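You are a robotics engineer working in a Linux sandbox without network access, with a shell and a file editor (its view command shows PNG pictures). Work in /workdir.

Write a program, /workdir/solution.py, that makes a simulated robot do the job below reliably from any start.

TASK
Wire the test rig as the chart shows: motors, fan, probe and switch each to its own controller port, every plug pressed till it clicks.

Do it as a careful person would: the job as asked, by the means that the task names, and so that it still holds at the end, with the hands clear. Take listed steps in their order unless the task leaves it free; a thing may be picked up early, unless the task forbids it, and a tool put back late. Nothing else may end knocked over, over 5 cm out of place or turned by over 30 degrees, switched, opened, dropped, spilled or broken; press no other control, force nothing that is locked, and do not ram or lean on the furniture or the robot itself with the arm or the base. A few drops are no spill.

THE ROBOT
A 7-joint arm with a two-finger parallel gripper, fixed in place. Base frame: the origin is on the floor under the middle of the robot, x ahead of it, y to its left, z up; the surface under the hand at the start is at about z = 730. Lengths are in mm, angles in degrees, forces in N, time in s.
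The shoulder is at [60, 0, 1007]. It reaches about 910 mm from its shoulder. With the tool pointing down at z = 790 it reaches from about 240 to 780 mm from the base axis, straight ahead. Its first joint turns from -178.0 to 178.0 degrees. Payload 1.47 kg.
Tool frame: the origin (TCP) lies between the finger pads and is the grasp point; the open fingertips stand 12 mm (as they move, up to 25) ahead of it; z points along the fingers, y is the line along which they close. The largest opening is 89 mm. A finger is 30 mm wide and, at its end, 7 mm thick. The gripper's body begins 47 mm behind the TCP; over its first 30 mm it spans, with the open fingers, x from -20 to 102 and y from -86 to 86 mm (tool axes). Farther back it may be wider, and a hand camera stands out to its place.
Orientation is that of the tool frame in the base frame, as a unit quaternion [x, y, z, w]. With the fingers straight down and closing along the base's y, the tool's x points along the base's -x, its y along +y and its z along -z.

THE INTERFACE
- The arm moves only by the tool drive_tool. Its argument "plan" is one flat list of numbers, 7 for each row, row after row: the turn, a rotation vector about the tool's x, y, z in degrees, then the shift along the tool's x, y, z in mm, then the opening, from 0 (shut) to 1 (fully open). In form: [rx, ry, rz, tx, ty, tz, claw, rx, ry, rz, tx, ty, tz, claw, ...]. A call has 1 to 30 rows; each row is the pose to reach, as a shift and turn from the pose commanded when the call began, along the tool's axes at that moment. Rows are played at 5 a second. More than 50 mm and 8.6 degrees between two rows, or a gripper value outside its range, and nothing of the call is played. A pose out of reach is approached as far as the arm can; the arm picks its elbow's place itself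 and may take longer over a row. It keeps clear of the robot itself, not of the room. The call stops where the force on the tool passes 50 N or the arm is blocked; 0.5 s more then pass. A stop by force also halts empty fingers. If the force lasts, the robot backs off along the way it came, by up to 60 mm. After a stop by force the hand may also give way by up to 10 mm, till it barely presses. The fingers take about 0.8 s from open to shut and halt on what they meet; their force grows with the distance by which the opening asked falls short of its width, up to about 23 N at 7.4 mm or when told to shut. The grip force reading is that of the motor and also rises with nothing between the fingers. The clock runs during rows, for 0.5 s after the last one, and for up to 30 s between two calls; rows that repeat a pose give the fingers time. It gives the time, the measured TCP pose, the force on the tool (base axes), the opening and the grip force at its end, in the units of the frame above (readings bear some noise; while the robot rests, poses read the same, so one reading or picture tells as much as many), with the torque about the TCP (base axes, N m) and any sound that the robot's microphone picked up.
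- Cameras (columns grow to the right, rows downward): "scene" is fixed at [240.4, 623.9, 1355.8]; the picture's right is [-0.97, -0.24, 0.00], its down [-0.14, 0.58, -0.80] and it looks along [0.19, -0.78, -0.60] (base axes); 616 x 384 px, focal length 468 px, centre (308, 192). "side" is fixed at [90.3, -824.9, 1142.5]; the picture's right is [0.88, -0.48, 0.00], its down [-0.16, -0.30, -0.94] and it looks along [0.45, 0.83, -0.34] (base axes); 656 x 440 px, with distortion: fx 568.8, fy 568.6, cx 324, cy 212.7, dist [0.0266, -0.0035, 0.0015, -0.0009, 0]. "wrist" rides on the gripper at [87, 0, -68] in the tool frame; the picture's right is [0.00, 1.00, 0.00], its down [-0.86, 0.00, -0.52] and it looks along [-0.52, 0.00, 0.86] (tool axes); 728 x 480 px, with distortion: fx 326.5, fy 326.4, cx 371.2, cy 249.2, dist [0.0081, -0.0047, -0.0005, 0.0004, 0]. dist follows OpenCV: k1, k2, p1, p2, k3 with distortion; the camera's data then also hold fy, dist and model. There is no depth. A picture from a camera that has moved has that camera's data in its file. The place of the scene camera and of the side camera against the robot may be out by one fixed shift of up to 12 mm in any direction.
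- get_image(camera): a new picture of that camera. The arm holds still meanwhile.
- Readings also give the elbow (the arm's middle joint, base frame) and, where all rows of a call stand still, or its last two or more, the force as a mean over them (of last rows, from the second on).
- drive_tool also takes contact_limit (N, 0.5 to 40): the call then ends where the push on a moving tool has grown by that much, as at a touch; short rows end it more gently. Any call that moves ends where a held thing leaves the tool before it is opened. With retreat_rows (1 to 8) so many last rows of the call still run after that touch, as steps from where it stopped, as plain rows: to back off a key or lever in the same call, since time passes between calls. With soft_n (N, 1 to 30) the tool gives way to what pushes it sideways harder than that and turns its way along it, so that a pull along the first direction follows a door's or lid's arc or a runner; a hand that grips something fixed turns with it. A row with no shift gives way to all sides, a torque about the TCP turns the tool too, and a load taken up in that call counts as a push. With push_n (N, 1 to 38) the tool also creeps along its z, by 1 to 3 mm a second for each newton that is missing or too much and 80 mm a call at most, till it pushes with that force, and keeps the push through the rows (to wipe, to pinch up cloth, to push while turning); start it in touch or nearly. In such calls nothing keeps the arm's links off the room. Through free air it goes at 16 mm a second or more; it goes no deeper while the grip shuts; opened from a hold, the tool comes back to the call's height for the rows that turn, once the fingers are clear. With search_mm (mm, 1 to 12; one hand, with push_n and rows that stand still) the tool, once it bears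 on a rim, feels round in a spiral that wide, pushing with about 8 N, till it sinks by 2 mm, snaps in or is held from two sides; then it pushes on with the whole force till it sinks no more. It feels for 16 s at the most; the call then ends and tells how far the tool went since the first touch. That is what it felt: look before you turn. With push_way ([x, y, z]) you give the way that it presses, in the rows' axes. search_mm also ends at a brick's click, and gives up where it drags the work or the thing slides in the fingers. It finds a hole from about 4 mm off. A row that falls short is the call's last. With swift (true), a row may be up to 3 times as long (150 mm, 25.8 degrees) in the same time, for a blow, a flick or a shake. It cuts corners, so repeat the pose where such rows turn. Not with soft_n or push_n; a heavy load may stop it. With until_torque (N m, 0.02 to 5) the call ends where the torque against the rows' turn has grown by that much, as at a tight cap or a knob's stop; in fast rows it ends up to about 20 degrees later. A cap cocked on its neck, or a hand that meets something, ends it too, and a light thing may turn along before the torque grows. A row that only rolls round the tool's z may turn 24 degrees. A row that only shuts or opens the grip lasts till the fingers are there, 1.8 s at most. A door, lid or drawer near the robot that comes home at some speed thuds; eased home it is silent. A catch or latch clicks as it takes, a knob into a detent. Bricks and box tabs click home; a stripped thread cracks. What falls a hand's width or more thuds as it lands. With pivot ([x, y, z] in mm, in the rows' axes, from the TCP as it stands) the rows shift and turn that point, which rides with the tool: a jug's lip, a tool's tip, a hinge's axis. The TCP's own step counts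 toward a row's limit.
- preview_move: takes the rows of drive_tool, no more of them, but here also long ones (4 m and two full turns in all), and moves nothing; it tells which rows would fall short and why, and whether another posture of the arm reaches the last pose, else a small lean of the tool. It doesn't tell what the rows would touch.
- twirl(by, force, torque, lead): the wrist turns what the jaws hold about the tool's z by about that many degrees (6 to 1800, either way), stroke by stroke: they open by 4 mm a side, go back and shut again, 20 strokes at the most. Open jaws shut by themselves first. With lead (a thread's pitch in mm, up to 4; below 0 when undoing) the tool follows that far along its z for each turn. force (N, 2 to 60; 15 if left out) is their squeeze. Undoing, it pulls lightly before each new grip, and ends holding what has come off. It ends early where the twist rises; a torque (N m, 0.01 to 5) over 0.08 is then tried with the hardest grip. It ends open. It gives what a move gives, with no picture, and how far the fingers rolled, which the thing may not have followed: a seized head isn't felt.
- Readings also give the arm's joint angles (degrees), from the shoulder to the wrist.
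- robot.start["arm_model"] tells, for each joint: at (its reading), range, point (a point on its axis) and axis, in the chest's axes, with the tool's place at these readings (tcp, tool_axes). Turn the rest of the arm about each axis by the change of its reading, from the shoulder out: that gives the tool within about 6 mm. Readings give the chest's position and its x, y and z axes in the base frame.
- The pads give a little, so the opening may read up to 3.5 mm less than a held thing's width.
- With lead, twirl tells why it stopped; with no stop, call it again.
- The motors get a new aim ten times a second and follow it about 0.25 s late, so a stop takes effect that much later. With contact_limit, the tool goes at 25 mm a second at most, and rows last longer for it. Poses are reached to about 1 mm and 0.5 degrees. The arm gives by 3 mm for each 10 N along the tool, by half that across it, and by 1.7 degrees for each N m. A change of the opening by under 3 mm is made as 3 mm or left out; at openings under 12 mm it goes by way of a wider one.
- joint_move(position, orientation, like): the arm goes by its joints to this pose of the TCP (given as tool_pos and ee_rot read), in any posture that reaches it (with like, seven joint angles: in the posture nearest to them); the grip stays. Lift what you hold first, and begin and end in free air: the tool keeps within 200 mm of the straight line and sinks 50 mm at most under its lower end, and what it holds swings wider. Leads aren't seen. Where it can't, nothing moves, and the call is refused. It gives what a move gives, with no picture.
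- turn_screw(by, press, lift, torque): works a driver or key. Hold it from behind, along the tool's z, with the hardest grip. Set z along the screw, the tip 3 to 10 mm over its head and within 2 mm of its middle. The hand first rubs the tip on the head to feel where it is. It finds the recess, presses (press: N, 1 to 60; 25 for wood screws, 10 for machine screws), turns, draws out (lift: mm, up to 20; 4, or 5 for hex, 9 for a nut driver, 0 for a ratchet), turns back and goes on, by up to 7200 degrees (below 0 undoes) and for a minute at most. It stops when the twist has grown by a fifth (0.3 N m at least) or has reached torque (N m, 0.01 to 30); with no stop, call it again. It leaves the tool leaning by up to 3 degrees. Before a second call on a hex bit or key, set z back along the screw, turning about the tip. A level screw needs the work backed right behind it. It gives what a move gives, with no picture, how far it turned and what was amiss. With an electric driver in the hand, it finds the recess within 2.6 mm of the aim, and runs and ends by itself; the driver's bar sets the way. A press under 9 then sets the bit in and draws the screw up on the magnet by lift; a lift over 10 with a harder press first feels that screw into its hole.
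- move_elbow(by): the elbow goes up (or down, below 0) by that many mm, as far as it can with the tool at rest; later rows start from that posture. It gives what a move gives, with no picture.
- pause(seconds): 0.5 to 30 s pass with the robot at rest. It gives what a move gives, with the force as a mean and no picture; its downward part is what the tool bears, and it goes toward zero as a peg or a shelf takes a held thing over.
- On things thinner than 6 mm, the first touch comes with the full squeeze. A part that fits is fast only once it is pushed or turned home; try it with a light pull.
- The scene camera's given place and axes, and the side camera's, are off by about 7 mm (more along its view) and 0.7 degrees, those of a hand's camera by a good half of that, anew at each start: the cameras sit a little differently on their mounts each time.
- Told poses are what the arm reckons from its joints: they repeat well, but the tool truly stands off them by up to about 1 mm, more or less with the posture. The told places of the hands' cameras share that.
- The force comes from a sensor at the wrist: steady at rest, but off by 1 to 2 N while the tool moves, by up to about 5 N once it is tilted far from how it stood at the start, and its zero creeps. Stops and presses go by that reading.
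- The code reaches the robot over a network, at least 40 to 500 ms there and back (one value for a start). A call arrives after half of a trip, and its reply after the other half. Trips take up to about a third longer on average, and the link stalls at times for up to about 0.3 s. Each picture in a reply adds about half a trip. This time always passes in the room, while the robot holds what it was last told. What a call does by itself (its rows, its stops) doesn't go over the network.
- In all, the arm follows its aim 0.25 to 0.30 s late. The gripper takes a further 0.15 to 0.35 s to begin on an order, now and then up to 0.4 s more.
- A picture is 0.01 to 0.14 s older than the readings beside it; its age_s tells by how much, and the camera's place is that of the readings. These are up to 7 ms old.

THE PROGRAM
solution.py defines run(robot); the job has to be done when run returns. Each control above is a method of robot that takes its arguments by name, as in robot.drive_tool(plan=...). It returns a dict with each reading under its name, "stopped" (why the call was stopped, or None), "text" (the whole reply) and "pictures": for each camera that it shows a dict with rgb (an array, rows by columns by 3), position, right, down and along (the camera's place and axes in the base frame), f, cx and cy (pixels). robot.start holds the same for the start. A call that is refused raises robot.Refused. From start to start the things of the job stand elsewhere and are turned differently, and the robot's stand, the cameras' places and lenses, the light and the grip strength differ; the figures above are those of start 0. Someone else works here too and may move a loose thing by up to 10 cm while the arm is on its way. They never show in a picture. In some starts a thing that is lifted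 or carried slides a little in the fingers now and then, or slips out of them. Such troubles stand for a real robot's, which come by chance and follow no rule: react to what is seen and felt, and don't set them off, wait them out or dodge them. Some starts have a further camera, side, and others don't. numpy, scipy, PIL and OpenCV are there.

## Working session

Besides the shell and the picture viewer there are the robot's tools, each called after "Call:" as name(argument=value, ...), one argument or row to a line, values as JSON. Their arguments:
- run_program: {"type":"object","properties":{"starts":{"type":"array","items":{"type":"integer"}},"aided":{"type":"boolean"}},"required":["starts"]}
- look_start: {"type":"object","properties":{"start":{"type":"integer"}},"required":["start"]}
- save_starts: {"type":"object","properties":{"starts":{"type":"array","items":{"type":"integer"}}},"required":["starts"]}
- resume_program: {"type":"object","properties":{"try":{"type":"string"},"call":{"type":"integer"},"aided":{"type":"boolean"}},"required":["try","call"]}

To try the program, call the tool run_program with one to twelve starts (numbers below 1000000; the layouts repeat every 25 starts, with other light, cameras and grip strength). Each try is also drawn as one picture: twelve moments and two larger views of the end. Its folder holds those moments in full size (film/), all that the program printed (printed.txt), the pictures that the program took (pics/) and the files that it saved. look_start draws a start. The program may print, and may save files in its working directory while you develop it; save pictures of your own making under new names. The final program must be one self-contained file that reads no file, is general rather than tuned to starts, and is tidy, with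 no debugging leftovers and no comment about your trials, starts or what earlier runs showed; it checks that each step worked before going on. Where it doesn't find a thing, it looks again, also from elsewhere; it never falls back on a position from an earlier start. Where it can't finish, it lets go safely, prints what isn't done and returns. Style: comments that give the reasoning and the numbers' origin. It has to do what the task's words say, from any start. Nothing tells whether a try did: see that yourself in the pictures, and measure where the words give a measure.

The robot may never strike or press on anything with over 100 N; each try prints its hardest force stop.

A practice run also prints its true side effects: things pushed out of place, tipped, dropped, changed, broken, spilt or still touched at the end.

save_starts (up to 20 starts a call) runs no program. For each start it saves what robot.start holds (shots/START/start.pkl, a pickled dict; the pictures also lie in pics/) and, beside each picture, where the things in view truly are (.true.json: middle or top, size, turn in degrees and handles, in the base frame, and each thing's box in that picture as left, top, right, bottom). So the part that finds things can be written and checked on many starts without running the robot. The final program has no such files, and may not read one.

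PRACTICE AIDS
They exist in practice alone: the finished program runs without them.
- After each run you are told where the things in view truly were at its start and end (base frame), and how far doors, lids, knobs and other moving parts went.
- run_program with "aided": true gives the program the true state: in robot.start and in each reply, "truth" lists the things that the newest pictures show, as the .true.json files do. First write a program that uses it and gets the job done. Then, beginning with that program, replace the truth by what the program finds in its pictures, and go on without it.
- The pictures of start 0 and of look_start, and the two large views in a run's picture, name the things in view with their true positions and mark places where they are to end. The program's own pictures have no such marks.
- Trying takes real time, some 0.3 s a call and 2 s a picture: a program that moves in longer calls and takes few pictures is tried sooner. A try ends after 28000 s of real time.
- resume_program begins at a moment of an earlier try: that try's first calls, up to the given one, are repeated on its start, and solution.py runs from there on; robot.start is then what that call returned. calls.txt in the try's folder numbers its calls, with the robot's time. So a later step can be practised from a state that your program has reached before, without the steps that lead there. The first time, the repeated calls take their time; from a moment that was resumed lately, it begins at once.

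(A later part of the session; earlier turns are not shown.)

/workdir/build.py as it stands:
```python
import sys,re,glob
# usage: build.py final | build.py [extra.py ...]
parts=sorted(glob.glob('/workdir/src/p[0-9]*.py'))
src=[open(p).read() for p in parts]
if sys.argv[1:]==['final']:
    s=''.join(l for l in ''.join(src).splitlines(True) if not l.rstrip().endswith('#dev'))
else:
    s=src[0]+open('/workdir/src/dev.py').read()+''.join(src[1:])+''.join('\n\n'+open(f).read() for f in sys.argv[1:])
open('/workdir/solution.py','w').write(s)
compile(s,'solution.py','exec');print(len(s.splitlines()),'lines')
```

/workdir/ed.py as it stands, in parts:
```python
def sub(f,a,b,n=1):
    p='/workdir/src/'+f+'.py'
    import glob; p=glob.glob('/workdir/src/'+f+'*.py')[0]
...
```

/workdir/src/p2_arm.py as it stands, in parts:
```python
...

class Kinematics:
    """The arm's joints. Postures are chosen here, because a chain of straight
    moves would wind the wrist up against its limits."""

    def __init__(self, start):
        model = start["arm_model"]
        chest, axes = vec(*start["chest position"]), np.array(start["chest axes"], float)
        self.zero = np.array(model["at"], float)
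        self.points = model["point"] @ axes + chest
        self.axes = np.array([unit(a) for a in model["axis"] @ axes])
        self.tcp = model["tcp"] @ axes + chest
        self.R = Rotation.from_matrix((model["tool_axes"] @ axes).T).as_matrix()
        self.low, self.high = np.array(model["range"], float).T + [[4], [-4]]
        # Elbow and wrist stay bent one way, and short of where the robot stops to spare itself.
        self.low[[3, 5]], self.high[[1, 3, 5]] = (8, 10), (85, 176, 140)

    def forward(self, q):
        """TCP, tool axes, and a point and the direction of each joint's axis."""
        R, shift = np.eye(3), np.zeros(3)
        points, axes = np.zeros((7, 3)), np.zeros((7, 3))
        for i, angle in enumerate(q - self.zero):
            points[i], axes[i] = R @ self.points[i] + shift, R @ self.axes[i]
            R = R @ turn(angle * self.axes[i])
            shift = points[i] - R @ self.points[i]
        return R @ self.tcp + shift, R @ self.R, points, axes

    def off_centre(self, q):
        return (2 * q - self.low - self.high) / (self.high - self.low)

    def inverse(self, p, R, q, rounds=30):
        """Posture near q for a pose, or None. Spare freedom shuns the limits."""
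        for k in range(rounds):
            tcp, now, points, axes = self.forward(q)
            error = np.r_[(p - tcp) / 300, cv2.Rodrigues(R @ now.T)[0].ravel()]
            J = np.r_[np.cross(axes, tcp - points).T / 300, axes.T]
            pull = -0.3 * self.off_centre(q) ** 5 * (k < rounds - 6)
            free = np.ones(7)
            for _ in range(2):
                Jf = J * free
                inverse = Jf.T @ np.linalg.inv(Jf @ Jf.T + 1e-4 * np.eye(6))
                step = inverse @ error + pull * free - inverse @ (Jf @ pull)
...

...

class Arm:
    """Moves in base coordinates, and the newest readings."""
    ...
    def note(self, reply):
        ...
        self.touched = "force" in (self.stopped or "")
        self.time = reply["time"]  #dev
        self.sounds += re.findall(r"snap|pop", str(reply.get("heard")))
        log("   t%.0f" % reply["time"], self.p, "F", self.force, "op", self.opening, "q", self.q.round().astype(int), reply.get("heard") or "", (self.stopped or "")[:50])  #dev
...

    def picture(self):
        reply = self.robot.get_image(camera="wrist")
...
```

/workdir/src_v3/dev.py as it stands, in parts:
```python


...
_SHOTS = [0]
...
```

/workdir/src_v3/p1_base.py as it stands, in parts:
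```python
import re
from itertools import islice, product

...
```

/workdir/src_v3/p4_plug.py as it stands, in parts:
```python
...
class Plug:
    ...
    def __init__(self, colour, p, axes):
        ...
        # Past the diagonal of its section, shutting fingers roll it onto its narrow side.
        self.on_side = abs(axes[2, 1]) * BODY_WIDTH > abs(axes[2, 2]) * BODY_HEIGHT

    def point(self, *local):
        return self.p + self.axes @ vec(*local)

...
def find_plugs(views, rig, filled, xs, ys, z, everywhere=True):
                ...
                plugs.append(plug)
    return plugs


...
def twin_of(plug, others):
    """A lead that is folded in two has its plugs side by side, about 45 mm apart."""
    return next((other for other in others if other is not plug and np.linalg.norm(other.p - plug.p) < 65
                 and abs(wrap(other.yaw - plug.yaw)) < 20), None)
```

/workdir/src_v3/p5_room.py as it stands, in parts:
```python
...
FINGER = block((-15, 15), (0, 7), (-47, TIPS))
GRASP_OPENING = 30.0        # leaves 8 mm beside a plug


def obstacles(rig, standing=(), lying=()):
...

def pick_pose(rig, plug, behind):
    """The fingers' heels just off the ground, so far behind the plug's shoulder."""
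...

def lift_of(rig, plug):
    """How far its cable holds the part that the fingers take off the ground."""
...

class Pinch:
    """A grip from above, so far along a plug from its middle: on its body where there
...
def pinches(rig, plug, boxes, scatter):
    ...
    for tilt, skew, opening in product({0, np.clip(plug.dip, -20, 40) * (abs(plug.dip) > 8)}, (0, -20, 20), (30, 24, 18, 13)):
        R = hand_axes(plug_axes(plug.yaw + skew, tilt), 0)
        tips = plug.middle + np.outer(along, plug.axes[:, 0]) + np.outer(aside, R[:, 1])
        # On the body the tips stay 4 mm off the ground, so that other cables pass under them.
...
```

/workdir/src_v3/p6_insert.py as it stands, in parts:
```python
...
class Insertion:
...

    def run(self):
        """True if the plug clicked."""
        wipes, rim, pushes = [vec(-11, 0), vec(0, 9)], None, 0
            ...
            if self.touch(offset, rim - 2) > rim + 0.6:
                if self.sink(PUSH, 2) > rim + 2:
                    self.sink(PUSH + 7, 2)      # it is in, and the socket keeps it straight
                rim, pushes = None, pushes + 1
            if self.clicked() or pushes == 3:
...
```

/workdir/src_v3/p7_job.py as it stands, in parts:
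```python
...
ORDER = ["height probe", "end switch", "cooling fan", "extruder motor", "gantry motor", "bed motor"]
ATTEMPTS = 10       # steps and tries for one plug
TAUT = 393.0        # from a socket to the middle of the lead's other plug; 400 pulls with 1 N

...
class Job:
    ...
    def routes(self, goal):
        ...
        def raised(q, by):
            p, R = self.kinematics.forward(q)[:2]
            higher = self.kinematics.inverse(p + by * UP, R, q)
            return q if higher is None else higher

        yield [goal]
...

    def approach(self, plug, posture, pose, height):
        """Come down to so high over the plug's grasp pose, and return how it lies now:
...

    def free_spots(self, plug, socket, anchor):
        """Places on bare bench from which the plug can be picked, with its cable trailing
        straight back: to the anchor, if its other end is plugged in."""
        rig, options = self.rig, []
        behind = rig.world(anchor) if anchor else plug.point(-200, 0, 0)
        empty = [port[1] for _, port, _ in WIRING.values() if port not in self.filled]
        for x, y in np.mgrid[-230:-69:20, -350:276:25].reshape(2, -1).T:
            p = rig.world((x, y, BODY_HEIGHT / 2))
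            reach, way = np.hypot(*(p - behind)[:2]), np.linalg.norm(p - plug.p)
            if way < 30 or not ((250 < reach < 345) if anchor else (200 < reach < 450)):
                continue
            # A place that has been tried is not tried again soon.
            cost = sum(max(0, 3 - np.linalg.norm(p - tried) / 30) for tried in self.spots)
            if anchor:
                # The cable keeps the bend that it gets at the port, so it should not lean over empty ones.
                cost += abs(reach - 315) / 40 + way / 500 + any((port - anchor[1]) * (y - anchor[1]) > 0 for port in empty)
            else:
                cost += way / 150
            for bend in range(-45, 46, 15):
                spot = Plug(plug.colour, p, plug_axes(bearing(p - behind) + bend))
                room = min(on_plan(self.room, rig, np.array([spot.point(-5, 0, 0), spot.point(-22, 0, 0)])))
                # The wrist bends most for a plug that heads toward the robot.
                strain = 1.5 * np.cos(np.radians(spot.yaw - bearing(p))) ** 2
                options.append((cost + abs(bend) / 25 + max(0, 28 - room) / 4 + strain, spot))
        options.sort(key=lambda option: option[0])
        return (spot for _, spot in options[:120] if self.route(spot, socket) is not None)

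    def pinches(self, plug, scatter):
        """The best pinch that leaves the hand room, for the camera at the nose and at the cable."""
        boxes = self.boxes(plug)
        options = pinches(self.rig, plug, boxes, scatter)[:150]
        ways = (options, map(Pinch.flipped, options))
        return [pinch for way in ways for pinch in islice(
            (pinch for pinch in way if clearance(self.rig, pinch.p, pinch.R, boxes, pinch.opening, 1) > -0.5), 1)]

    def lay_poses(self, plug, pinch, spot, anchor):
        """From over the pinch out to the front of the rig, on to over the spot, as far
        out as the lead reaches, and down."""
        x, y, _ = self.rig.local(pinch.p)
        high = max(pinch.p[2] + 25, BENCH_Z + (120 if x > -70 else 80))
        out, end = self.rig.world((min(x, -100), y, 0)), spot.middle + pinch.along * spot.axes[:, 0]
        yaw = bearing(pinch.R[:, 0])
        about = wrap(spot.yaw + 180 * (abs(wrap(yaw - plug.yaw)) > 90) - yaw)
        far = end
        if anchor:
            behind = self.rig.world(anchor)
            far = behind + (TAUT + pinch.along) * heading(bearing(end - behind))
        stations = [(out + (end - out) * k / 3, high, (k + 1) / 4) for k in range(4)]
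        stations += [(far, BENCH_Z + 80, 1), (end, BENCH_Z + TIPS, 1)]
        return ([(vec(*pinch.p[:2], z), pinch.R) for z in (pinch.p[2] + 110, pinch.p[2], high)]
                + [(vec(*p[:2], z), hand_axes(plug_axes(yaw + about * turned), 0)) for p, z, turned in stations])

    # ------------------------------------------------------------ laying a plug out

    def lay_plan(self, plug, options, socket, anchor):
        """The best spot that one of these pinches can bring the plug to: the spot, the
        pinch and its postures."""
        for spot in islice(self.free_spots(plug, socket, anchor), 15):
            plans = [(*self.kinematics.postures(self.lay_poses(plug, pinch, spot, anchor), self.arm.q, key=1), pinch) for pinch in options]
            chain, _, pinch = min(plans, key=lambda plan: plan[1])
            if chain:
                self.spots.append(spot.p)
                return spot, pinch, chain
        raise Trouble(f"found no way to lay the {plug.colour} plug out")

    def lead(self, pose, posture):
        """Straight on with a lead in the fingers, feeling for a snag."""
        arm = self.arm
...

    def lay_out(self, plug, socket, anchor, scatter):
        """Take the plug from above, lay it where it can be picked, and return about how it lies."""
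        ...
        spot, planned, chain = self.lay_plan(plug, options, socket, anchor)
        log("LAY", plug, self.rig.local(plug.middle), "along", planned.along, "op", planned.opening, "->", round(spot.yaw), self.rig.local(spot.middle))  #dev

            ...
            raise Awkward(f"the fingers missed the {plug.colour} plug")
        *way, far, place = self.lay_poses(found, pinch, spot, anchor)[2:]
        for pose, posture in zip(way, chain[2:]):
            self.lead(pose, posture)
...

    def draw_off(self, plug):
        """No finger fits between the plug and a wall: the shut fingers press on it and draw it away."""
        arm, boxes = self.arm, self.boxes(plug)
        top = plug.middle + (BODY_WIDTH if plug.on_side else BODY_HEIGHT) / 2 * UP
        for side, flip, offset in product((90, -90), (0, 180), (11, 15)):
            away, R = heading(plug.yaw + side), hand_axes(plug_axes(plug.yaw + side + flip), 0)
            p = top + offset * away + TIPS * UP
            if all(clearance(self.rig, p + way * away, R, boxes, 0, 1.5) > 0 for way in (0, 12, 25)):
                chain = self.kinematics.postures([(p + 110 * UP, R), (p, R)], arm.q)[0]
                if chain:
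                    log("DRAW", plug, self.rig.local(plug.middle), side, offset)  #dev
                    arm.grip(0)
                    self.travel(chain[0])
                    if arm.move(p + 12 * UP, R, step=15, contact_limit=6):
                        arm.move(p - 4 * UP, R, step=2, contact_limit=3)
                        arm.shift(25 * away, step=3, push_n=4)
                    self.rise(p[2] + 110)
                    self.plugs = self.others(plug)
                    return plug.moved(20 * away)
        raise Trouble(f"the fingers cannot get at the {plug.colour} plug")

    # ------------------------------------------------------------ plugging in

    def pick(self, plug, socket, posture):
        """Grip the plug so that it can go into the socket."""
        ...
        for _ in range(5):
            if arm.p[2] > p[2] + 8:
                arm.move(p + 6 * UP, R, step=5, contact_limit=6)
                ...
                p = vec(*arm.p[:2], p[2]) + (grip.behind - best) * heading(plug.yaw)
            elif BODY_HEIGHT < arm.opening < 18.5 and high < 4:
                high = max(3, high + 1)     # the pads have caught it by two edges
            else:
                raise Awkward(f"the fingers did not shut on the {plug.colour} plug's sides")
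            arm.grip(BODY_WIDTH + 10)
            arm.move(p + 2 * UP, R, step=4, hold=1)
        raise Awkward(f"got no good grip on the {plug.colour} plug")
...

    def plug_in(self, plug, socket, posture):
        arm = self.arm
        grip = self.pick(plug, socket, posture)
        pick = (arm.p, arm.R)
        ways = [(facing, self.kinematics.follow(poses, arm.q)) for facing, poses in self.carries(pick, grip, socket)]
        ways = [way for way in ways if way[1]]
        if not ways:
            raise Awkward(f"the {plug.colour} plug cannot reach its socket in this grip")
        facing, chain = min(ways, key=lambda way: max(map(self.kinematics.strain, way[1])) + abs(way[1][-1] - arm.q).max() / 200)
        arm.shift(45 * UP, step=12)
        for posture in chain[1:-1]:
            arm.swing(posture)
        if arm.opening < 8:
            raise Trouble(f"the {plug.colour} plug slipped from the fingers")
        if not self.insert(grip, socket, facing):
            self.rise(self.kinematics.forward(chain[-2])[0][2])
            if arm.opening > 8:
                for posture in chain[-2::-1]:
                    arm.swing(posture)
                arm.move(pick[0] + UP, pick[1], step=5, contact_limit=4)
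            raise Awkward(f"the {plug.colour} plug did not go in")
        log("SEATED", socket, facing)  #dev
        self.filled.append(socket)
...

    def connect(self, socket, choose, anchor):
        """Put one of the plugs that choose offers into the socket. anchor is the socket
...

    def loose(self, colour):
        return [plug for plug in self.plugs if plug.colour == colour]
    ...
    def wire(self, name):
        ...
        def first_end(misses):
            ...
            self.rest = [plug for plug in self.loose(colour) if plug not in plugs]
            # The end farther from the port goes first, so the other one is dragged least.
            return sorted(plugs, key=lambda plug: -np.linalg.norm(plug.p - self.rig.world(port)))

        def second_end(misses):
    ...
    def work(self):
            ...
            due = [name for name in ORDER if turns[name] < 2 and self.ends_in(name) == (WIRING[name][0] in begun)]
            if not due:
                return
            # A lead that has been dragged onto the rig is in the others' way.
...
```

View /workdir/tmp/a.png

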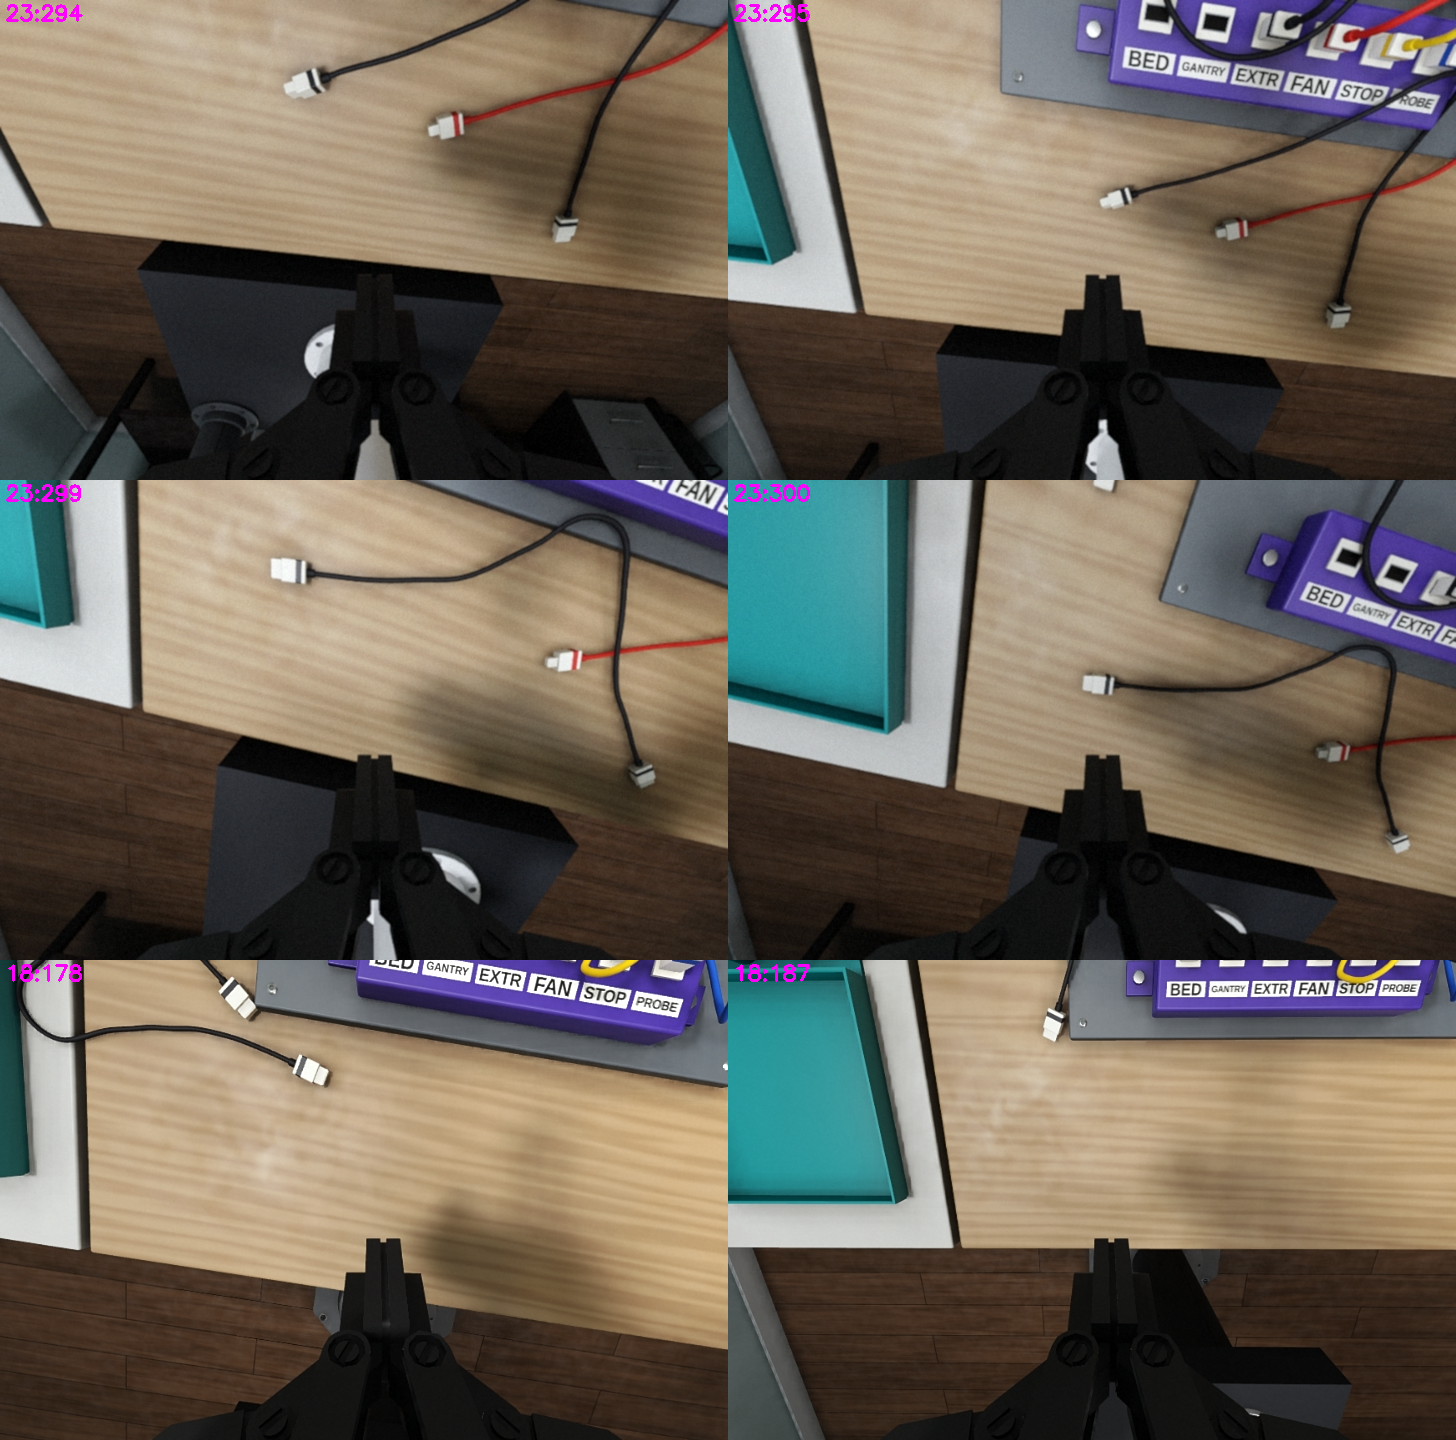

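```bash
cd /workdir && cat > tmp/e2.py <<'EOF'
import sys; sys.path.insert(0,'/workdir')
from ed import *
# ---- p4
sub('p4','''        self.on_side = abs(axes[2, 1]) * BODY_WIDTH > abs(axes[2, 2]) * BODY_HEIGHT
''','''        self.on_side = abs(axes[2, 1]) * BODY_WIDTH > abs(axes[2, 2]) * BODY_HEIGHT
        # Its roll from the face that it then lies on.
        self.tipped = wrap(2 * (bearing(axes[2, :0:-1]) - 90 * self.on_side)) / 2
''')
# ---- p5
between('p5','def pick_pose(','def lift_of(','''def pick_pose(rig, plug, behind, roll=0.0):
    """The fingers' heels just off the ground, so far behind the plug's shoulder."""
    R = hand_axes(plug_axes(plug.yaw, 0, roll), LEAN)
    heel = plug.p - behind * heading(plug.yaw)
    raised = HEEL_GAP + (NARROW_OPENING / 2 + 7) * abs(np.sin(np.radians(roll)))
    return vec(heel[0], heel[1], rig.support(plug.middle) + raised) - R @ HEEL, R


''')
sub('p5','''GRASP_OPENING = 30.0        # leaves 8 mm beside a plug
''','''GRASP_OPENING = 30.0        # leaves 8 mm beside a plug
NARROW_OPENING = 24.0       # leaves 3 mm beside its diagonal
''')
sub('p5','''class Pinch:''','''def from_above(tips, yaw, dip=0.0):
    """Tool pose with the fingertips at tips and the camera toward yaw. The wrist, 290 mm
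    behind them, keeps 305 mm from the base's axis, so near the robot the hand leans outward."""
    lean = np.degrees(np.arcsin(np.clip((305 - np.hypot(*tips[:2])) / 290, 0, 0.35)))
    R = turn(lean * heading(bearing(tips) + 90)) @ hand_axes(plug_axes(yaw, dip), 0)
    return tips - TIPS * R[:, 2], R


class Pinch:''')
sub('p5','''        R = hand_axes(plug_axes(plug.yaw + skew, tilt), 0)
''','''        R = from_above(plug.middle, plug.yaw + skew, tilt)[1]
        if np.hypot(*(plug.middle - 290 * R[:, 2])[:2]) < 280:
            continue
''')
# ---- p2
sub('p2','''    def picture(self):''','''    def approach(self, poses):
        """By the joints through all of these poses but the last, which is only prepared for."""
        chain = None
        for k, pose in enumerate(poses[:-1]):
            chain = chain or self.kinematics.follow(poses[k:], self.q)
            if chain:
                self.swing(chain[0])
                chain = chain[1:] if abs(self.q - chain[0]).max() < 15 else None
            elif not self.move(*pose, step=15):
                raise Trouble("the arm met something on its way")

    def picture(self):'''.replace('def approach','def pass_through'))
EOF
python tmp/e2.py; python pr.py 21 15 900 1060 | cut -c1-260 | head -20; echo; python pr.py 21 24 600 712 | cut -c1-260 | head -20;  echo; python pr.py 21 16 690 742 | cut -c1-260 | head; echo; python pr.py 21 22 420 460 | cut -c1-260 | head
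```

```text
 0.5/4(-2,1) 0.6/5(-2,1) <(0,3.2)| 0.4/3(4,0) 0.8/4(5,0) 1.1/5(6,0) <(0,0)| 1.1/3(-2,0) 1.1/5(-2,0) <(-1.5,0)| 0.5/4(4,-1) 0.9/4(5,-1) 1.7/5(5,0) <(1.5,0)| 1.9/7(6,-1) 2.5/9(7,-1) 2.7/11(9,0) 3.0/12(9,0) 3.4/14(8,0) 4.1/19(4,2) 4.6/21(1,2) 5.0/25(-3,3) 5.5/26(

 0.0/3(0,0) -0.2/4(2,1) -0.1/8(2,1) <(0,3.2)| 1.0/6(-3,-1) <(0,0)| 1.7/7(-1,0) 3.3/10(-2,0) 3.2/12(-1,0) 3.6/15(0,0) 5.0/17(2,0) 7.8/18(0,-1) 7.8/24(-1,-1) 7.9/29(-2,-2) 2.5/2(1,-1) 2.4/5(2,0) 2.4/10(1,0) <(0,3.2)| 2.6/5(-1,-1) <(-1.5,0)| 2.9/2(0,0) 3.4/4(0,1)

 1.5/5(0,2) 1.5/6(2,2) <(0,3.2)| 1.9/2(1,1) 2.2/6(-1,2) <(0,0)| 2.3/10(-1,2) 2.3/13(-3,3) 2.7/16(-4,2) 3.4/18(-4,3) 4.3/21(-3,3) 5.4/22(-2,1) 6.1/24(-2,2) 7.0/24(-2,2) 8.4/27(-4,2) 7.9/4(0,2) 8.0/5(2,0) 8.1/9(0,1) <(0,3.2)|

 -1.2/4(-1,-1) -1.2/6(-1,-2) <(0,3.2)| -0.8/2(2,0) -0.0/4(1,0) 0.2/6(1,0) <(0,0)| 0.3/9(0,-1) 0.6/10(1,0) 1.9/14(-1,-2) 2.4/16(-1,-2) 2.8/19(-2,-2) 3.1/20(0,-2) 5.4/20(0,-2) 7.0/21(-1,-2) 7.0/25(-2,-3) 7.1/29(-3,-4) 3.8/2(0,0) 3.9/6(-2,-1) <(0,3.2)|
```

```bash
cd /workdir && cat > tmp/e3.py <<'EOF'
import sys; sys.path.insert(0,'/workdir')
from ed import *
# ---- p6
sub('p6','''    def run(self):
        """True if the plug clicked."""''','''    def push(self, rim):
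        """The nose has found the mouth. If the plug goes far in without a click, it has
        slid till the fingers stand on the socket, and they take it again higher up."""
        arm, depth = self.arm, self.sink(PUSH, 2)
        if depth > rim + 2:
            self.sink(PUSH + 7, 2)      # it is in, and the socket keeps it straight
        if depth > rim + 3 and self.depth() > rim + 5 and not self.clicked():
            log("  REGRIP")  #dev
            arm.shift(0.3 * (arm.force[2] - self.rest) * UP)    # the arm gives 0.3 mm per N
            arm.grip(max(arm.opening, 11) + 1.5)
            arm.shift(3 * UP)
            arm.grip(0)
            self.seat = self.seat + 3 * UP
            self.sink(PUSH + 7, 2)

    def run(self):
        """True if the plug clicked."""''')
sub('p6','''                if self.sink(PUSH, 2) > rim + 2:
                    self.sink(PUSH + 7, 2)      # it is in, and the socket keeps it straight
''','''                self.push(rim)
''')
sub('p2','''        self.time = reply["time"]  #dev
''','''        self.time = reply["time"]
''')
# ---- p7
sub('p7','''ATTEMPTS = 10       # steps and tries for one plug
''','''ATTEMPTS = 12       # steps and tries for one plug
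PATIENCE = 2900.0   # s; the whole job takes about 2000
NEAR = 60.0         # a move this short leaves the curl in a cable as it is
''')
between('p7','    def free_spots(','    def pinches(self','''    def free_spots(self, plug, socket, anchor):
        """Places on bare bench from which the plug can be picked, with its cable trailing
        back: to the anchor, if its other end is plugged in."""
        rig, options = self.rig, []
        behind = rig.world(anchor) if anchor else plug.point(-200, 0, 0)
        empty = [port[1] for _, port, _ in WIRING.values() if port not in self.filled]
        for x, y in np.mgrid[-230:-69:20, -350:276:25].reshape(2, -1).T:
            p = rig.world((x, y, BODY_HEIGHT / 2))
            reach, way, line = np.hypot(*(p - behind)[:2]), np.linalg.norm(p - plug.p), bearing(p - behind)
            # A place that has been tried is not tried again soon.
            cost = sum(max(0, 3 - np.linalg.norm(p - tried) / 30) for tried in self.spots)
            if way < NEAR and self.spots:
                # Laid out once and still askew, it has a curled cable; it is turned where it lies.
                cost, line = 0.3 * len(self.spots) + way / 60, line + wrap(plug.yaw - bearing(plug.p - behind))
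                bends = [(bend, abs(bend) / 60) for bend in range(-80, 81, 20) if bend or way > 30]
            elif way > 30 and ((250 < reach < 345) if anchor else (200 < reach < 450)):
                # The cable keeps the bend that it gets at the port, so it should not lean over empty ones.
                cost += way / 150 if anchor is None else (
                    abs(reach - 315) / 40 + way / 500 + any((port - anchor[1]) * (y - anchor[1]) > 0 for port in empty))
                bends = [(bend, abs(bend) / 25) for bend in range(-45, 46, 15)]
            else:
                continue
            for bend, effort in bends:
                spot = Plug(plug.colour, p, plug_axes(line + bend))
                # The wrist bends most for a plug that heads toward the robot.
                strain = 1.5 * np.cos(np.radians(spot.yaw - bearing(p))) ** 2
                options.append((cost + effort + self.crowding(spot) + strain, bend, spot))
        options.sort(key=lambda option: option[0])
        # Let go, a plug turns by some 15 degrees, and its cable takes back up to 0.6 of a
        # bend. One on its side may stay so or fall flat.
        rolls = (0, 90) if plug.on_side else (0,)
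        for play in (15, 0):
            for _, bend, spot in options[:100]:
                turns = (min(0, -0.6 * bend) - play, max(0, -0.6 * bend) + play) if play else (0,)
                if all(self.route(Plug(None, spot.p, plug_axes(spot.yaw + by, 0, roll)), socket) is not None
                       for roll in rolls[:1 + bool(play)] for by in turns):
                    yield spot

    def crowding(self, spot):
        """0 if there is bare bench for the fingers around a plug that lies so."""
        return max(0, 28 - on_plan(self.room, self.rig, np.array([spot.point(-5, 0, 0), spot.point(-22, 0, 0)])).min()) / 4

    def is_folded(self, plug):
        return self.rig.local(plug.p)[0] > -100 and twin_of(plug, self.others(plug)) is not None

    def spots_across(self, plug):
        """For a lead that lies folded beside the rig. Plugged in from there, it would swing
        its other end against the rig; drawn across the front, it opens out on free bench."""
        y, yaw = (-170, -100) if self.rig.local(plug.p)[1] > 0 else (110, 100)
        return sorted((Plug(plug.colour, self.rig.world((x, y + aside, BODY_HEIGHT / 2)), plug_axes(self.rig.yaw + yaw))
                       for x in (-130, -110, -150) for aside in (0, 35, -35)), key=self.crowding)

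''')
between('p7','    def lay_poses(','    def lead(self','''    def lay_poses(self, plug, pinch, spot, anchor):
        """From over the pinch out to the front of the rig, on to over the spot, as far
        out as the lead reaches, and down."""
        x, y, _ = self.rig.local(pinch.p)
        high = max(pinch.p[2] + 25, BENCH_Z + (120 if x > -70 else 80))
        out, end = self.rig.world((-160 if x > -70 else x, y, 0)), spot.middle + pinch.along * spot.axes[:, 0]
        yaw = bearing(pinch.R[:, 0])
        about = wrap(spot.yaw + 180 * (abs(wrap(yaw - plug.yaw)) > 90) - yaw)
        far = end
        if anchor and not (self.spots and np.linalg.norm(spot.p - plug.p) < NEAR):
            behind = self.rig.world(anchor)
            far = behind + (TAUT + pinch.along) * heading(bearing(end - behind))
        stations = [(out + (end - out) * k / 3, high - TIPS, (k + 1) / 4) for k in range(4)]
        stations += [(far, BENCH_Z + 55, 1), (end, BENCH_Z, 1)]
        return ([(vec(*pinch.p[:2], z), pinch.R) for z in (pinch.p[2] + 110, pinch.p[2], high)]
                + [from_above(vec(*p[:2], z), yaw + about * turned) for p, z, turned in stations])

    # ------------------------------------------------------------ laying a plug out

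    def lay_plan(self, plug, options, spots, anchor):
        """The first spot that one of these pinches can bring the plug to: the spot, the
        pinch and its postures."""
        for spot in islice(spots, 15):
            ways = [(self.lay_poses(plug, pinch, spot, anchor), pinch) for pinch in options]
            plans = [(*self.kinematics.postures(poses, self.arm.q, key=1), pinch) for poses, pinch in ways
                     if all(np.hypot(*p[:2]) > 215 for p, _ in poses)]      # clear of the robot's foot
            chain, _, pinch = min(plans, key=lambda plan: plan[1], default=(None, None, None))
            if chain:
                return spot, pinch, chain
        raise Awkward(f"found no way to lay the {plug.colour} plug out")

''')
between('p7','    def lay_out(','        log("LAY"','''    def lay_out(self, plug, spots, anchor, failures):
        """Take the plug from above, lay it on one of the spots, and return about how it lies."""
        arm, scatter = self.arm, max(0, 0.7 * failures - 0.4)
        options = self.pinches(plug, scatter)
        # A pinch on the cable may catch another one with it, so it is not the first choice.
        if not options or (max(pinch.along for pinch in options) < -15 and (failures + (abs(plug.dip) > 10)) % 2 == 0):
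            drawn = self.draw_off(plug)
            if drawn or not options:
                return drawn
        spot, planned, chain = self.lay_plan(plug, options, spots, anchor)
''')
sub('p7','''        *way, far, place = self.lay_poses(found, pinch, spot, anchor)[2:]
''','''        *way, far, place = self.lay_poses(plug, pinch, spot, anchor)[2:]
        self.spots.append(spot.p)
''')
sub('p7','''        if anchor:
            # The leads keep''','''        if anchor:
            # The leads keep''')
between('p7','    def draw_off(','    # ------------------------------------------------------------ plugging in','''    def draw_off(self, plug):
        """No finger fits between the plug and a wall: the shut fingers press on it and draw
        it away. Returns about how it lies then, or None if they cannot get at it."""
        arm, boxes = self.arm, self.boxes(plug)
        top = plug.middle + (BODY_WIDTH if plug.on_side else BODY_HEIGHT) / 2 * UP
        for length, offset, side, flip in product((70, 30), (11, 15), (90, -90), (0, 180)):
            away = heading(plug.yaw + side)
            p, R = from_above(top + offset * away, plug.yaw + side + flip)
            if all(clearance(self.rig, p + way * away, R, boxes, 0, 1.5) > 0 for way in np.linspace(0, length, 6)):
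                chain = self.kinematics.postures([(p + 110 * UP, R), (p, R), (p + length * away, R)], arm.q)[0]
                if chain:
                    log("DRAW", plug, self.rig.local(plug.middle), side, offset, length)  #dev
                    arm.grip(0)
                    self.travel(chain[0])
                    if arm.move(p + 12 * UP, R, step=15, contact_limit=6):
                        arm.move(p - 4 * UP, R, step=2, contact_limit=3)
                        arm.shift(length * away, step=3, push_n=4)
                    self.rise(p[2] + 110)
                    self.plugs = self.others(plug)
                    return plug.moved(length / 2 * away)
        return None

''')
between('p7','    def pick(self','            if arm.p[2] > p[2] + 8:','''    def roll_flat(self, plug, p, R):
        """Its cable holds the plug on an edge, and level fingers would jam on its diagonal.
        They take it rolled, roll it onto its face and stay loosely around it."""
        arm = self.arm
        level, rolled = (pick_pose(self.rig, plug, 0, roll) for roll in (0, np.clip(0.6 * plug.tipped, -16, 16)))
        low = p + rolled[0] - level[0]
        arm.grip(NARROW_OPENING)
        arm.move(low + 6 * UP, rolled[1], step=5, contact_limit=6)
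        arm.move(low - 4 * UP, rolled[1], step=1.5, contact_limit=3)
        arm.shift(HEEL_GAP * UP)
        arm.grip(0)
        log("  ROLL %.0f early %.1f open %.1f" % (plug.tipped, arm.p[2] - low[2], arm.opening))  #dev
        arm.move(p + 5 * UP, R, step=2, hold=1)
        arm.grip(max(arm.opening, 11) + 1.5)

    def pick(self, plug, socket, posture):
        """Grip the plug so that it can go into the socket."""
        arm, (least, best, most) = self.arm, heel_range(socket)
        plug = self.approach(plug, posture, lambda found: pick_pose(self.rig, found, best), 18)
        p, R = pick_pose(self.rig, plug, best)
        high = lift_of(self.rig, plug) if lift_of(self.rig, plug) > 1.5 and abs(plug.dip) > 6 else 0
        # The pads jam on a plug that is rolled by 18 to 52 degrees.
        jams = abs(plug.tipped) > (34 if plug.on_side else 14)
        for _ in range(5):
            if jams:
                self.roll_flat(plug, p, R)
''')
sub('p7','''            elif BODY_HEIGHT < arm.opening < 18.5 and high < 4:
                high = max(3, high + 1)     # the pads have caught it by two edges
''','''            elif BODY_HEIGHT < arm.opening < 18.5 and not jams:
                jams = True
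''')
sub('p7','''            arm.grip(BODY_WIDTH + 10)
            arm.move(p + 2''','''            arm.grip(NARROW_OPENING)
            arm.move(p + 2''')
between('p7','    def plug_in(','        log("SEATED"','''    def plug_in(self, plug, socket, posture):
        arm = self.arm
        grip = self.pick(plug, socket, posture)
        pick, ways = (arm.p, arm.R), []
        for facing, poses in self.carries(pick, grip, socket):
            chain = self.kinematics.follow(poses[1:], arm.q)
            if chain:
                ways.append((max(map(self.kinematics.strain, chain)) + abs(chain[-1] - arm.q).max() / 200, facing, poses))
        if not ways:
            raise Awkward(f"the {plug.colour} plug cannot reach its socket in this grip")
        _, facing, poses = min(ways)
        arm.shift(45 * UP, step=12)
        arm.pass_through(poses[1:])
        if arm.opening < 8:
            raise Trouble(f"the {plug.colour} plug slipped from the fingers")
        if not self.insert(grip, socket, facing):
            self.rise(poses[-2][0][2])
            if arm.opening > 8:
                arm.pass_through([*poses[-2::-1], pick])
                arm.move(pick[0] + UP, pick[1], step=5, contact_limit=4)
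            raise Awkward(f"the {plug.colour} plug did not go in")
''')
between('p7','    def connect(','    def loose(self','''    def drawback(self, plug, partners, socket):
        """For the choice of the end that goes first. The other end comes to rest about
        280 mm from the port; from nearer it is pushed about, and may roll or climb the rig."""
        if self.is_folded(plug):
            return abs(self.rig.local(plug.p)[1]) / 30      # the inner plug draws the lead open
        reaches = [np.hypot(*(other.p - self.rig.world(socket))[:2]) for other in partners if other is not plug]
        return (self.route(plug, socket) is None) + sum(max((270 - reach) / 50, (reach - 330) / 150, 0) for reach in reaches)

    def advance(self, plug, socket, anchor, failures):
        """Plug it in if it lies well, else move it. Returns about how it lies then, if that is known."""
        if anchor is None and self.is_folded(plug):
            self.lay_out(plug, self.spots_across(plug), None, failures)
            self.stale, self.spots = True, []
            return None
        posture = None if failures else self.route(plug, socket)
        if posture is None:
            return self.lay_out(plug, self.free_spots(plug, socket, anchor), anchor, failures)
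        log("PICK", plug, self.rig.local(plug.middle), socket)  #dev
        self.plug_in(plug, socket, posture)
        return None

    def connect(self, socket, choose, anchor):
        """Put one of the plugs that choose offers into the socket. anchor is the socket
        that holds the lead's other end, or None."""
        plug, tried, misses, self.spots = None, [], 0, []

        def failures(plug):
            """How often it has been handled and still lies as it did."""
            return sum(np.linalg.norm(plug.p - was.p) < 15 and abs(wrap(plug.yaw - was.yaw)) < 20 for was in tried)

        for _ in range(ATTEMPTS):
            if socket in self.filled or self.arm.time > PATIENCE:
                break
            try:
                if plug is None:
                    if self.stale:
                        self.overview(misses)
                    plugs = choose(misses)
                    if not plugs:
                        raise Trouble("a plug was not seen")
                    plug = min(plugs, key=lambda plug: 2 * failures(plug) + (
                        len(plugs) > 1 and self.drawback(plug, [] if anchor else plugs, socket)))
                plug = self.inspect(plug)
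                moved = self.advance(plug, socket, anchor, failures(plug))
                tried.append(plug)
                plug = moved
            except Trouble as trouble:
                log("TROUBLE", trouble)  #dev
                tried += [plug] if plug else []
                # An awkward plug is still about where it was; after anything else, look afresh.
                if not isinstance(trouble, Awkward) or failures(plug) > 3:
                    misses += plug is None or failures(plug) > 1
                    plug, self.stale = None, True
                self.let_go()
        if socket not in self.filled:
            raise Trouble("a plug could not be brought home")

''')
sub('p7','''            # The end farther from the port goes first, so the other one is dragged least.
            return sorted(plugs, key=lambda plug: -np.linalg.norm(plug.p - self.rig.world(port)))
''','''            return plugs
''')
sub('p7','''            if not due:
                return''','''            if not due or self.arm.time > PATIENCE:
                return''')
sub('p7','''            drawn = self.draw_off(plug)
            if drawn or not options:
                return drawn
''','''            drawn = self.draw_off(plug)
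            if drawn:
                return drawn
        if not options:
            raise Trouble(f"the fingers cannot get at the {plug.colour} plug")
''')
sub('p7','''twin_of(plug, self.others(plug)) is not None''','''twin_of(plug, self.others(plug)) is not None''')
sub('p4','''    return next((other for other in others if other is not plug and np.linalg.norm(other.p - plug.p) < 65
                 and abs''','''    return next((other for other in others if other is not plug and other.colour == plug.colour
                 and np.linalg.norm(other.p - plug.p) < 65 and abs''')
EOF
python tmp/e3.py && python build.py && cd tmp && cat > t41.py <<'EOF'
from cases import *
import itertools
def one(c):
    j=job_of(c,True); plug=c['plug']; t0=time.process_time(); j.spots=[]
    loc=j.rig.local(plug.middle).round().astype(int)[:2]
    head=f"{c['s']} t{c['t']} {plug.colour[:3]} {loc} y{plug.yaw:.0f} d{plug.dip:.0f} {'S' if plug.on_side else ''} {'dev' if c['anchor'] else 'port'} was {c['next'][:4]}"
    fold=c['anchor'] is None and j.is_folded(plug)
    if not fold and j.route(plug,c['socket']) is not None: return head,'route',0
    op=j.pinches(plug,0)
    if not op: return head,'NOPINCH',0
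    try: spot,pinch,chain=j.lay_plan(plug,op,j.spots_across(plug) if fold else j.free_spots(plug,c['socket'],c['anchor']),c['anchor'])
    except Trouble as e: return head,'NOWAY',time.process_time()-t0
    return head,f"{'fold' if fold else 'lay'} a{pinch.along} -> {j.rig.local(spot.middle).round().astype(int)[:2]} y{spot.yaw:.0f} c{max(map(j.kinematics.strain,chain)):.1f}",time.process_time()-t0
if __name__=='__main__':
    C=cases(21,range(13,25)); print(len(C))
    with Pool(2) as P: R=P.map(one,C,4)
    pickle.dump((C,R),open('t41.pkl','wb'))
    import collections; print(collections.Counter((c['next'][:4],r[1].split()[0]) for c,r in zip(C,R)))
    T=np.array([r[2] for r in R if r[2]]); print('time',np.percentile(T,[50,80,95,100]))
    for c,r in zip(C,R):
        if r[1].startswith('NO') or r[2]>15 or (c['next']=='PICK' and r[1]!='route'): print(r[0],'|',r[1],'%.0fs'%r[2])
EOF
time timeout 570 python t41.py
```

```text
1767 lines
204
real	9m30.012s
user	0m1.028s
sys	0m0.181s
```

```bash
cd /workdir/tmp && pkill -f t41.py; cat > t42.py <<'EOF'
from cases import *
import cProfile,pstats
C=cases(21,[13,16])
from t41 import one
pr=cProfile.Profile(); pr.enable()
for c in C[1:7]: print(one(c))
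pr.disable(); pstats.Stats(pr).sort_stats('tottime').print_stats(8)
EOF
python t42.py | cut -c1-150 | grep -v '^$' | head -24
```

```text
('13 t179 blu [-104  186] y111 d3  dev was LAY', 'lay a0 -> [-185 -319] y-128 c0.7', 2.98713431)
('13 t259 blu [-184 -321] y-129 d-0  dev was PICK', 'route', 0)
('13 t379 yel [ -63 -290] y-75 d-1  port was PICK', 'lay a0 -> [-164 -294] y-136 c0.4', 39.681317464)
('13 t504 yel [-155  129] y92 d-0  dev was TROU', 'route', 0)
('13 t971 yel [ -88 -349] y-109 d-0  dev was PICK', 'route', 0)
('13 t1100 red [-214  201] y90 d-0  port was TROU', 'lay a0 -> [-110  192] y91 c0.9', 40.651836597999996)
         31444635 function calls (31438476 primitive calls) in 85.273 seconds
   Ordered by: internal time
   List reduced from 307 to 8 due to restriction <8>
   ncalls  tottime  percall  cumtime  percall filename:lineno(function)
     5990   17.141    0.003   83.649    0.014 <string>:125(inverse)
   141116   16.077    0.000   29.351    0.000 <string>:112(forward)
  1138140   11.940    0.000   11.940    0.000 {Rodrigues}
```

```bash
cd /workdir && cat > tmp/e4.py <<'EOF'
import sys; sys.path.insert(0,'/workdir')
from ed import *
sub('p1','from itertools import islice, product','from itertools import accumulate, islice, product')
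between('p2','class Kinematics:','class Arm:','''class Kinematics:
    """The arm's joints. Postures are chosen here, because a chain of straight moves
    would wind the wrist up against its limits. q is a posture or a stack of them."""

    def __init__(self, start):
        model = start["arm_model"]
        chest, axes = vec(*start["chest position"]), np.array(start["chest axes"], float)
        points = np.vstack([model["point"], model["tcp"]]) @ axes + chest
        self.zero, self.base, self.links = np.array(model["at"], float), points[0], np.diff(points, axis=0)
        self.axes = np.array([unit(a) for a in model["axis"] @ axes])
        self.crosses = np.cross(np.eye(3), self.axes[:, None])      # as matrices, for Rodrigues' formula
        self.R = Rotation.from_matrix((model["tool_axes"] @ axes).T).as_matrix()
        self.low, self.high = np.array(model["range"], float).T + [[4], [-4]]
        # Elbow and wrist stay bent one way, and short of where the robot stops to spare itself.
        self.low[[3, 5]], self.high[[1, 3, 5]] = (8, 10), (85, 176, 140)

    def forward(self, q):
        """TCP, tool axes, and a point and the direction of each joint's axis."""
        angle = np.radians(q - self.zero)[..., None, None]
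        turns = np.eye(3) + np.sin(angle) * self.crosses + (1 - np.cos(angle)) * (self.crosses @ self.crosses)
        frames = np.stack(list(accumulate(np.moveaxis(turns, -3, 0), np.matmul)), -3)
        links, axes = ((frames @ local[..., None])[..., 0] for local in (self.links, self.axes))
        ends = self.base + links.cumsum(-2)
        return ends[..., 6, :], frames[..., 6, :, :] @ self.R, ends - links, axes

    def off_centre(self, q):
        return (2 * q - self.low - self.high) / (self.high - self.low)

    def inverse(self, p, R, q, rounds):
        """Postures for a pose near each of q, and which were found. Spare freedom shuns the limits."""
        i, j = [1, 2, 0], [2, 0, 1]
        for k in range(rounds):
            tcp, now, points, axes = self.forward(q)
            left, levers = R @ now.swapaxes(1, 2), (tcp[:, None] - points) / 300
            axis = (left[:, j, i] - left[:, i, j]) / 2
            sine = np.linalg.norm(axis, axis=1) + 1e-9
            angle = np.arctan2(sine, (left.trace(0, 1, 2) - 1) / 2)
            error = np.hstack([(p - tcp) / 300, axis * (angle / sine)[:, None]])[..., None]
            J = np.dstack([axes[..., i] * levers[..., j] - axes[..., j] * levers[..., i], axes]).swapaxes(1, 2)
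            pull = -0.3 * self.off_centre(q) ** 5 * (k < rounds - 6)
            for _ in range(2):      # the second time without the joints that run into a limit
                inverse = J.swapaxes(1, 2) @ np.linalg.inv(J @ J.swapaxes(1, 2) + 1e-4 * np.eye(6))
                step = (inverse @ (error - J @ pull[..., None]))[..., 0] + pull
                free = ~np.where(step < 0, q <= self.low, q >= self.high)
                if free.all():
                    break
                J, pull = J * free[:, None], pull * free
            q = np.clip(q + np.degrees(step / np.maximum(1, abs(step).max(1, keepdims=True) / 0.4)), self.low, self.high)
        return q, np.linalg.norm(error, axis=(1, 2)) < 0.003

    def strain(self, q):
        """Small for a posture with room in every joint and the elbow high and in line."""
        first, second, third = np.moveaxis(q, -1, 0)[:3]
        low = np.maximum(0, BENCH_Z + 300 - self.forward(q)[2][..., 3, 2]) / 50
        # The robot refuses joint moves that end with the elbow far back on the left, or far out to one side.
        refused = np.maximum(0, -25 - second) / 15 * (third > 10) + np.clip((abs(first) - 85) / 10, 0, 1) * (second > 30)
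        return (self.off_centre(q) ** 6).sum(-1) + (third / 150) ** 2 + low + refused

    def extend(self, chains, poses):
        """The chains of postures, led on through the poses; those that break are dropped."""
        for pose in poses:
            if len(chains):
                q, found = self.inverse(*pose, chains[:, -1], 20)
                chains = np.hstack([chains, q[:, None]])[found]
        # Where a pose needs quite another posture, the change begins at the poses before it.
        for k in range(-2, -len(poses) - 1, -1) if len(chains) else ():
            sudden = abs(chains[:, k + 1] - chains[:, k]).max(1) > 45
            if sudden.any():
                q, found = self.inverse(*poses[k], (chains[:, k - 1] + 2 * chains[:, k + 1]) / 3, 12)
                chains[sudden & found, k] = q[sudden & found]
        return chains[abs(np.diff(chains, axis=1)).max((1, 2), initial=0) < 75]

    def follow(self, poses, q):
        """The unbroken chain of postures that leads on from q through the poses, or None."""
        return next((list(chain[1:]) for chain in self.extend(q[None, None], poses)), None)

    def postures(self, poses, now, key=0):
        """The least strained chain of postures through the poses, solved outward
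        from the one numbered key, and its cost; None and infinity if there is none."""
        az = bearing(poses[key][0])
        seeds = [now, vec(az, 0, 0, 120, 0, 60, 0)]
        for s in (1, -1):
            seeds += [vec(az, 20, 0, 120, -s * 90, 70, s * 150),
                      vec(az + s * 50, 50, -s * 50, 120, -s * 30, 60, s * 140),
                      vec(az - s * 40, 50, s * 50, 100, -s * 50, 120, s * 160)]
        q, found = self.inverse(*poses[key], np.array(seeds), 36)
        chains = self.extend(self.extend(q[found, None], poses[:key][::-1])[:, ::-1], poses[key + 1:])
        costs = self.strain(chains).max(1) + abs(chains[:, 0] - now).max(1) / 600
        return (list(chains[costs.argmin()]), costs.min()) if (costs < 4.5).any() else (None, np.inf)


''')
sub('p7','''            higher = self.kinematics.inverse(p + by * UP, R, q)
            return q if higher is None else higher
''','''            return (self.kinematics.follow([(p + by * UP, R)], q) or [q])[0]
''')
sub('p7','max(map(self.kinematics.strain, chain))','self.kinematics.strain(np.array(chain)).max()')
EOF
python tmp/e4.py && python build.py && cd tmp && cat > t43.py <<'EOF'
from cases import *
old={}; exec(''.join(open('/workdir/src_v3/'+f).read() for f in ('p1_base.py','p2_arm.py')),old)
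K0=old['Kinematics'](Fake(0).start); K=Kinematics(Fake(0).start)
q=vec(20,30,-40,100,50,60,70)
print([np.abs(a-b).max() for a,b in zip(K0.forward(q),K.forward(q))])
p,R=K.forward(q)[:2]; t=time.time(); a=K0.postures([(p,R)],NEUTRAL); t1=time.time(); b=K.postures([(p,R)],NEUTRAL); print(a,b,t1-t,time.time()-t1)
print(K.postures([(p*5,R),(p,R)],NEUTRAL),K.postures([(p,R),(p*5,R),(p,R)],NEUTRAL),K.follow([(p*5,R),(p,R)],q))
C=cases(21,[13,16])
from t41 import one
for c in C[1:7]: print(one(c))
EOF
python t43.py
```

```text
1765 lines
[np.float64(4.547473508864641e-13), np.float64(4.440892098500626e-16), np.float64(4.547473508864641e-13), np.float64(3.3306690738754696e-16)]
([array([ -9.5,  24.1,  -3.9, 101.8,  31.8,  51. ,  79.9])], np.float64(0.1500144485141675)) ([array([ -5.8,  24.3,  -8.3, 101.6,  33.9,  51.8,  78.7])], np.float64(0.14905783269746023)) 0.17392516136169434 0.018381595611572266
(None, inf) (None, inf) None
('13 t179 blu [-104  186] y111 d3  dev was LAY', 'lay a0 -> [-185 -319] y-128 c0.7', 0.543355947)
('13 t259 blu [-184 -321] y-129 d-0  dev was PICK', 'route', 0)
('13 t379 yel [ -63 -290] y-75 d-1  port was PICK', 'lay a0 -> [-164 -294] y-136 c0.4', 9.08499917)
('13 t504 yel [-155  129] y92 d-0  dev was TROU', 'route', 0)
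('13 t971 yel [ -88 -349] y-109 d-0  dev was PICK', 'route', 0)
('13 t1100 red [-214  201] y90 d-0  port was TROU', 'lay a0 -> [-110  192] y91 c0.9', 7.111093786000001)
```

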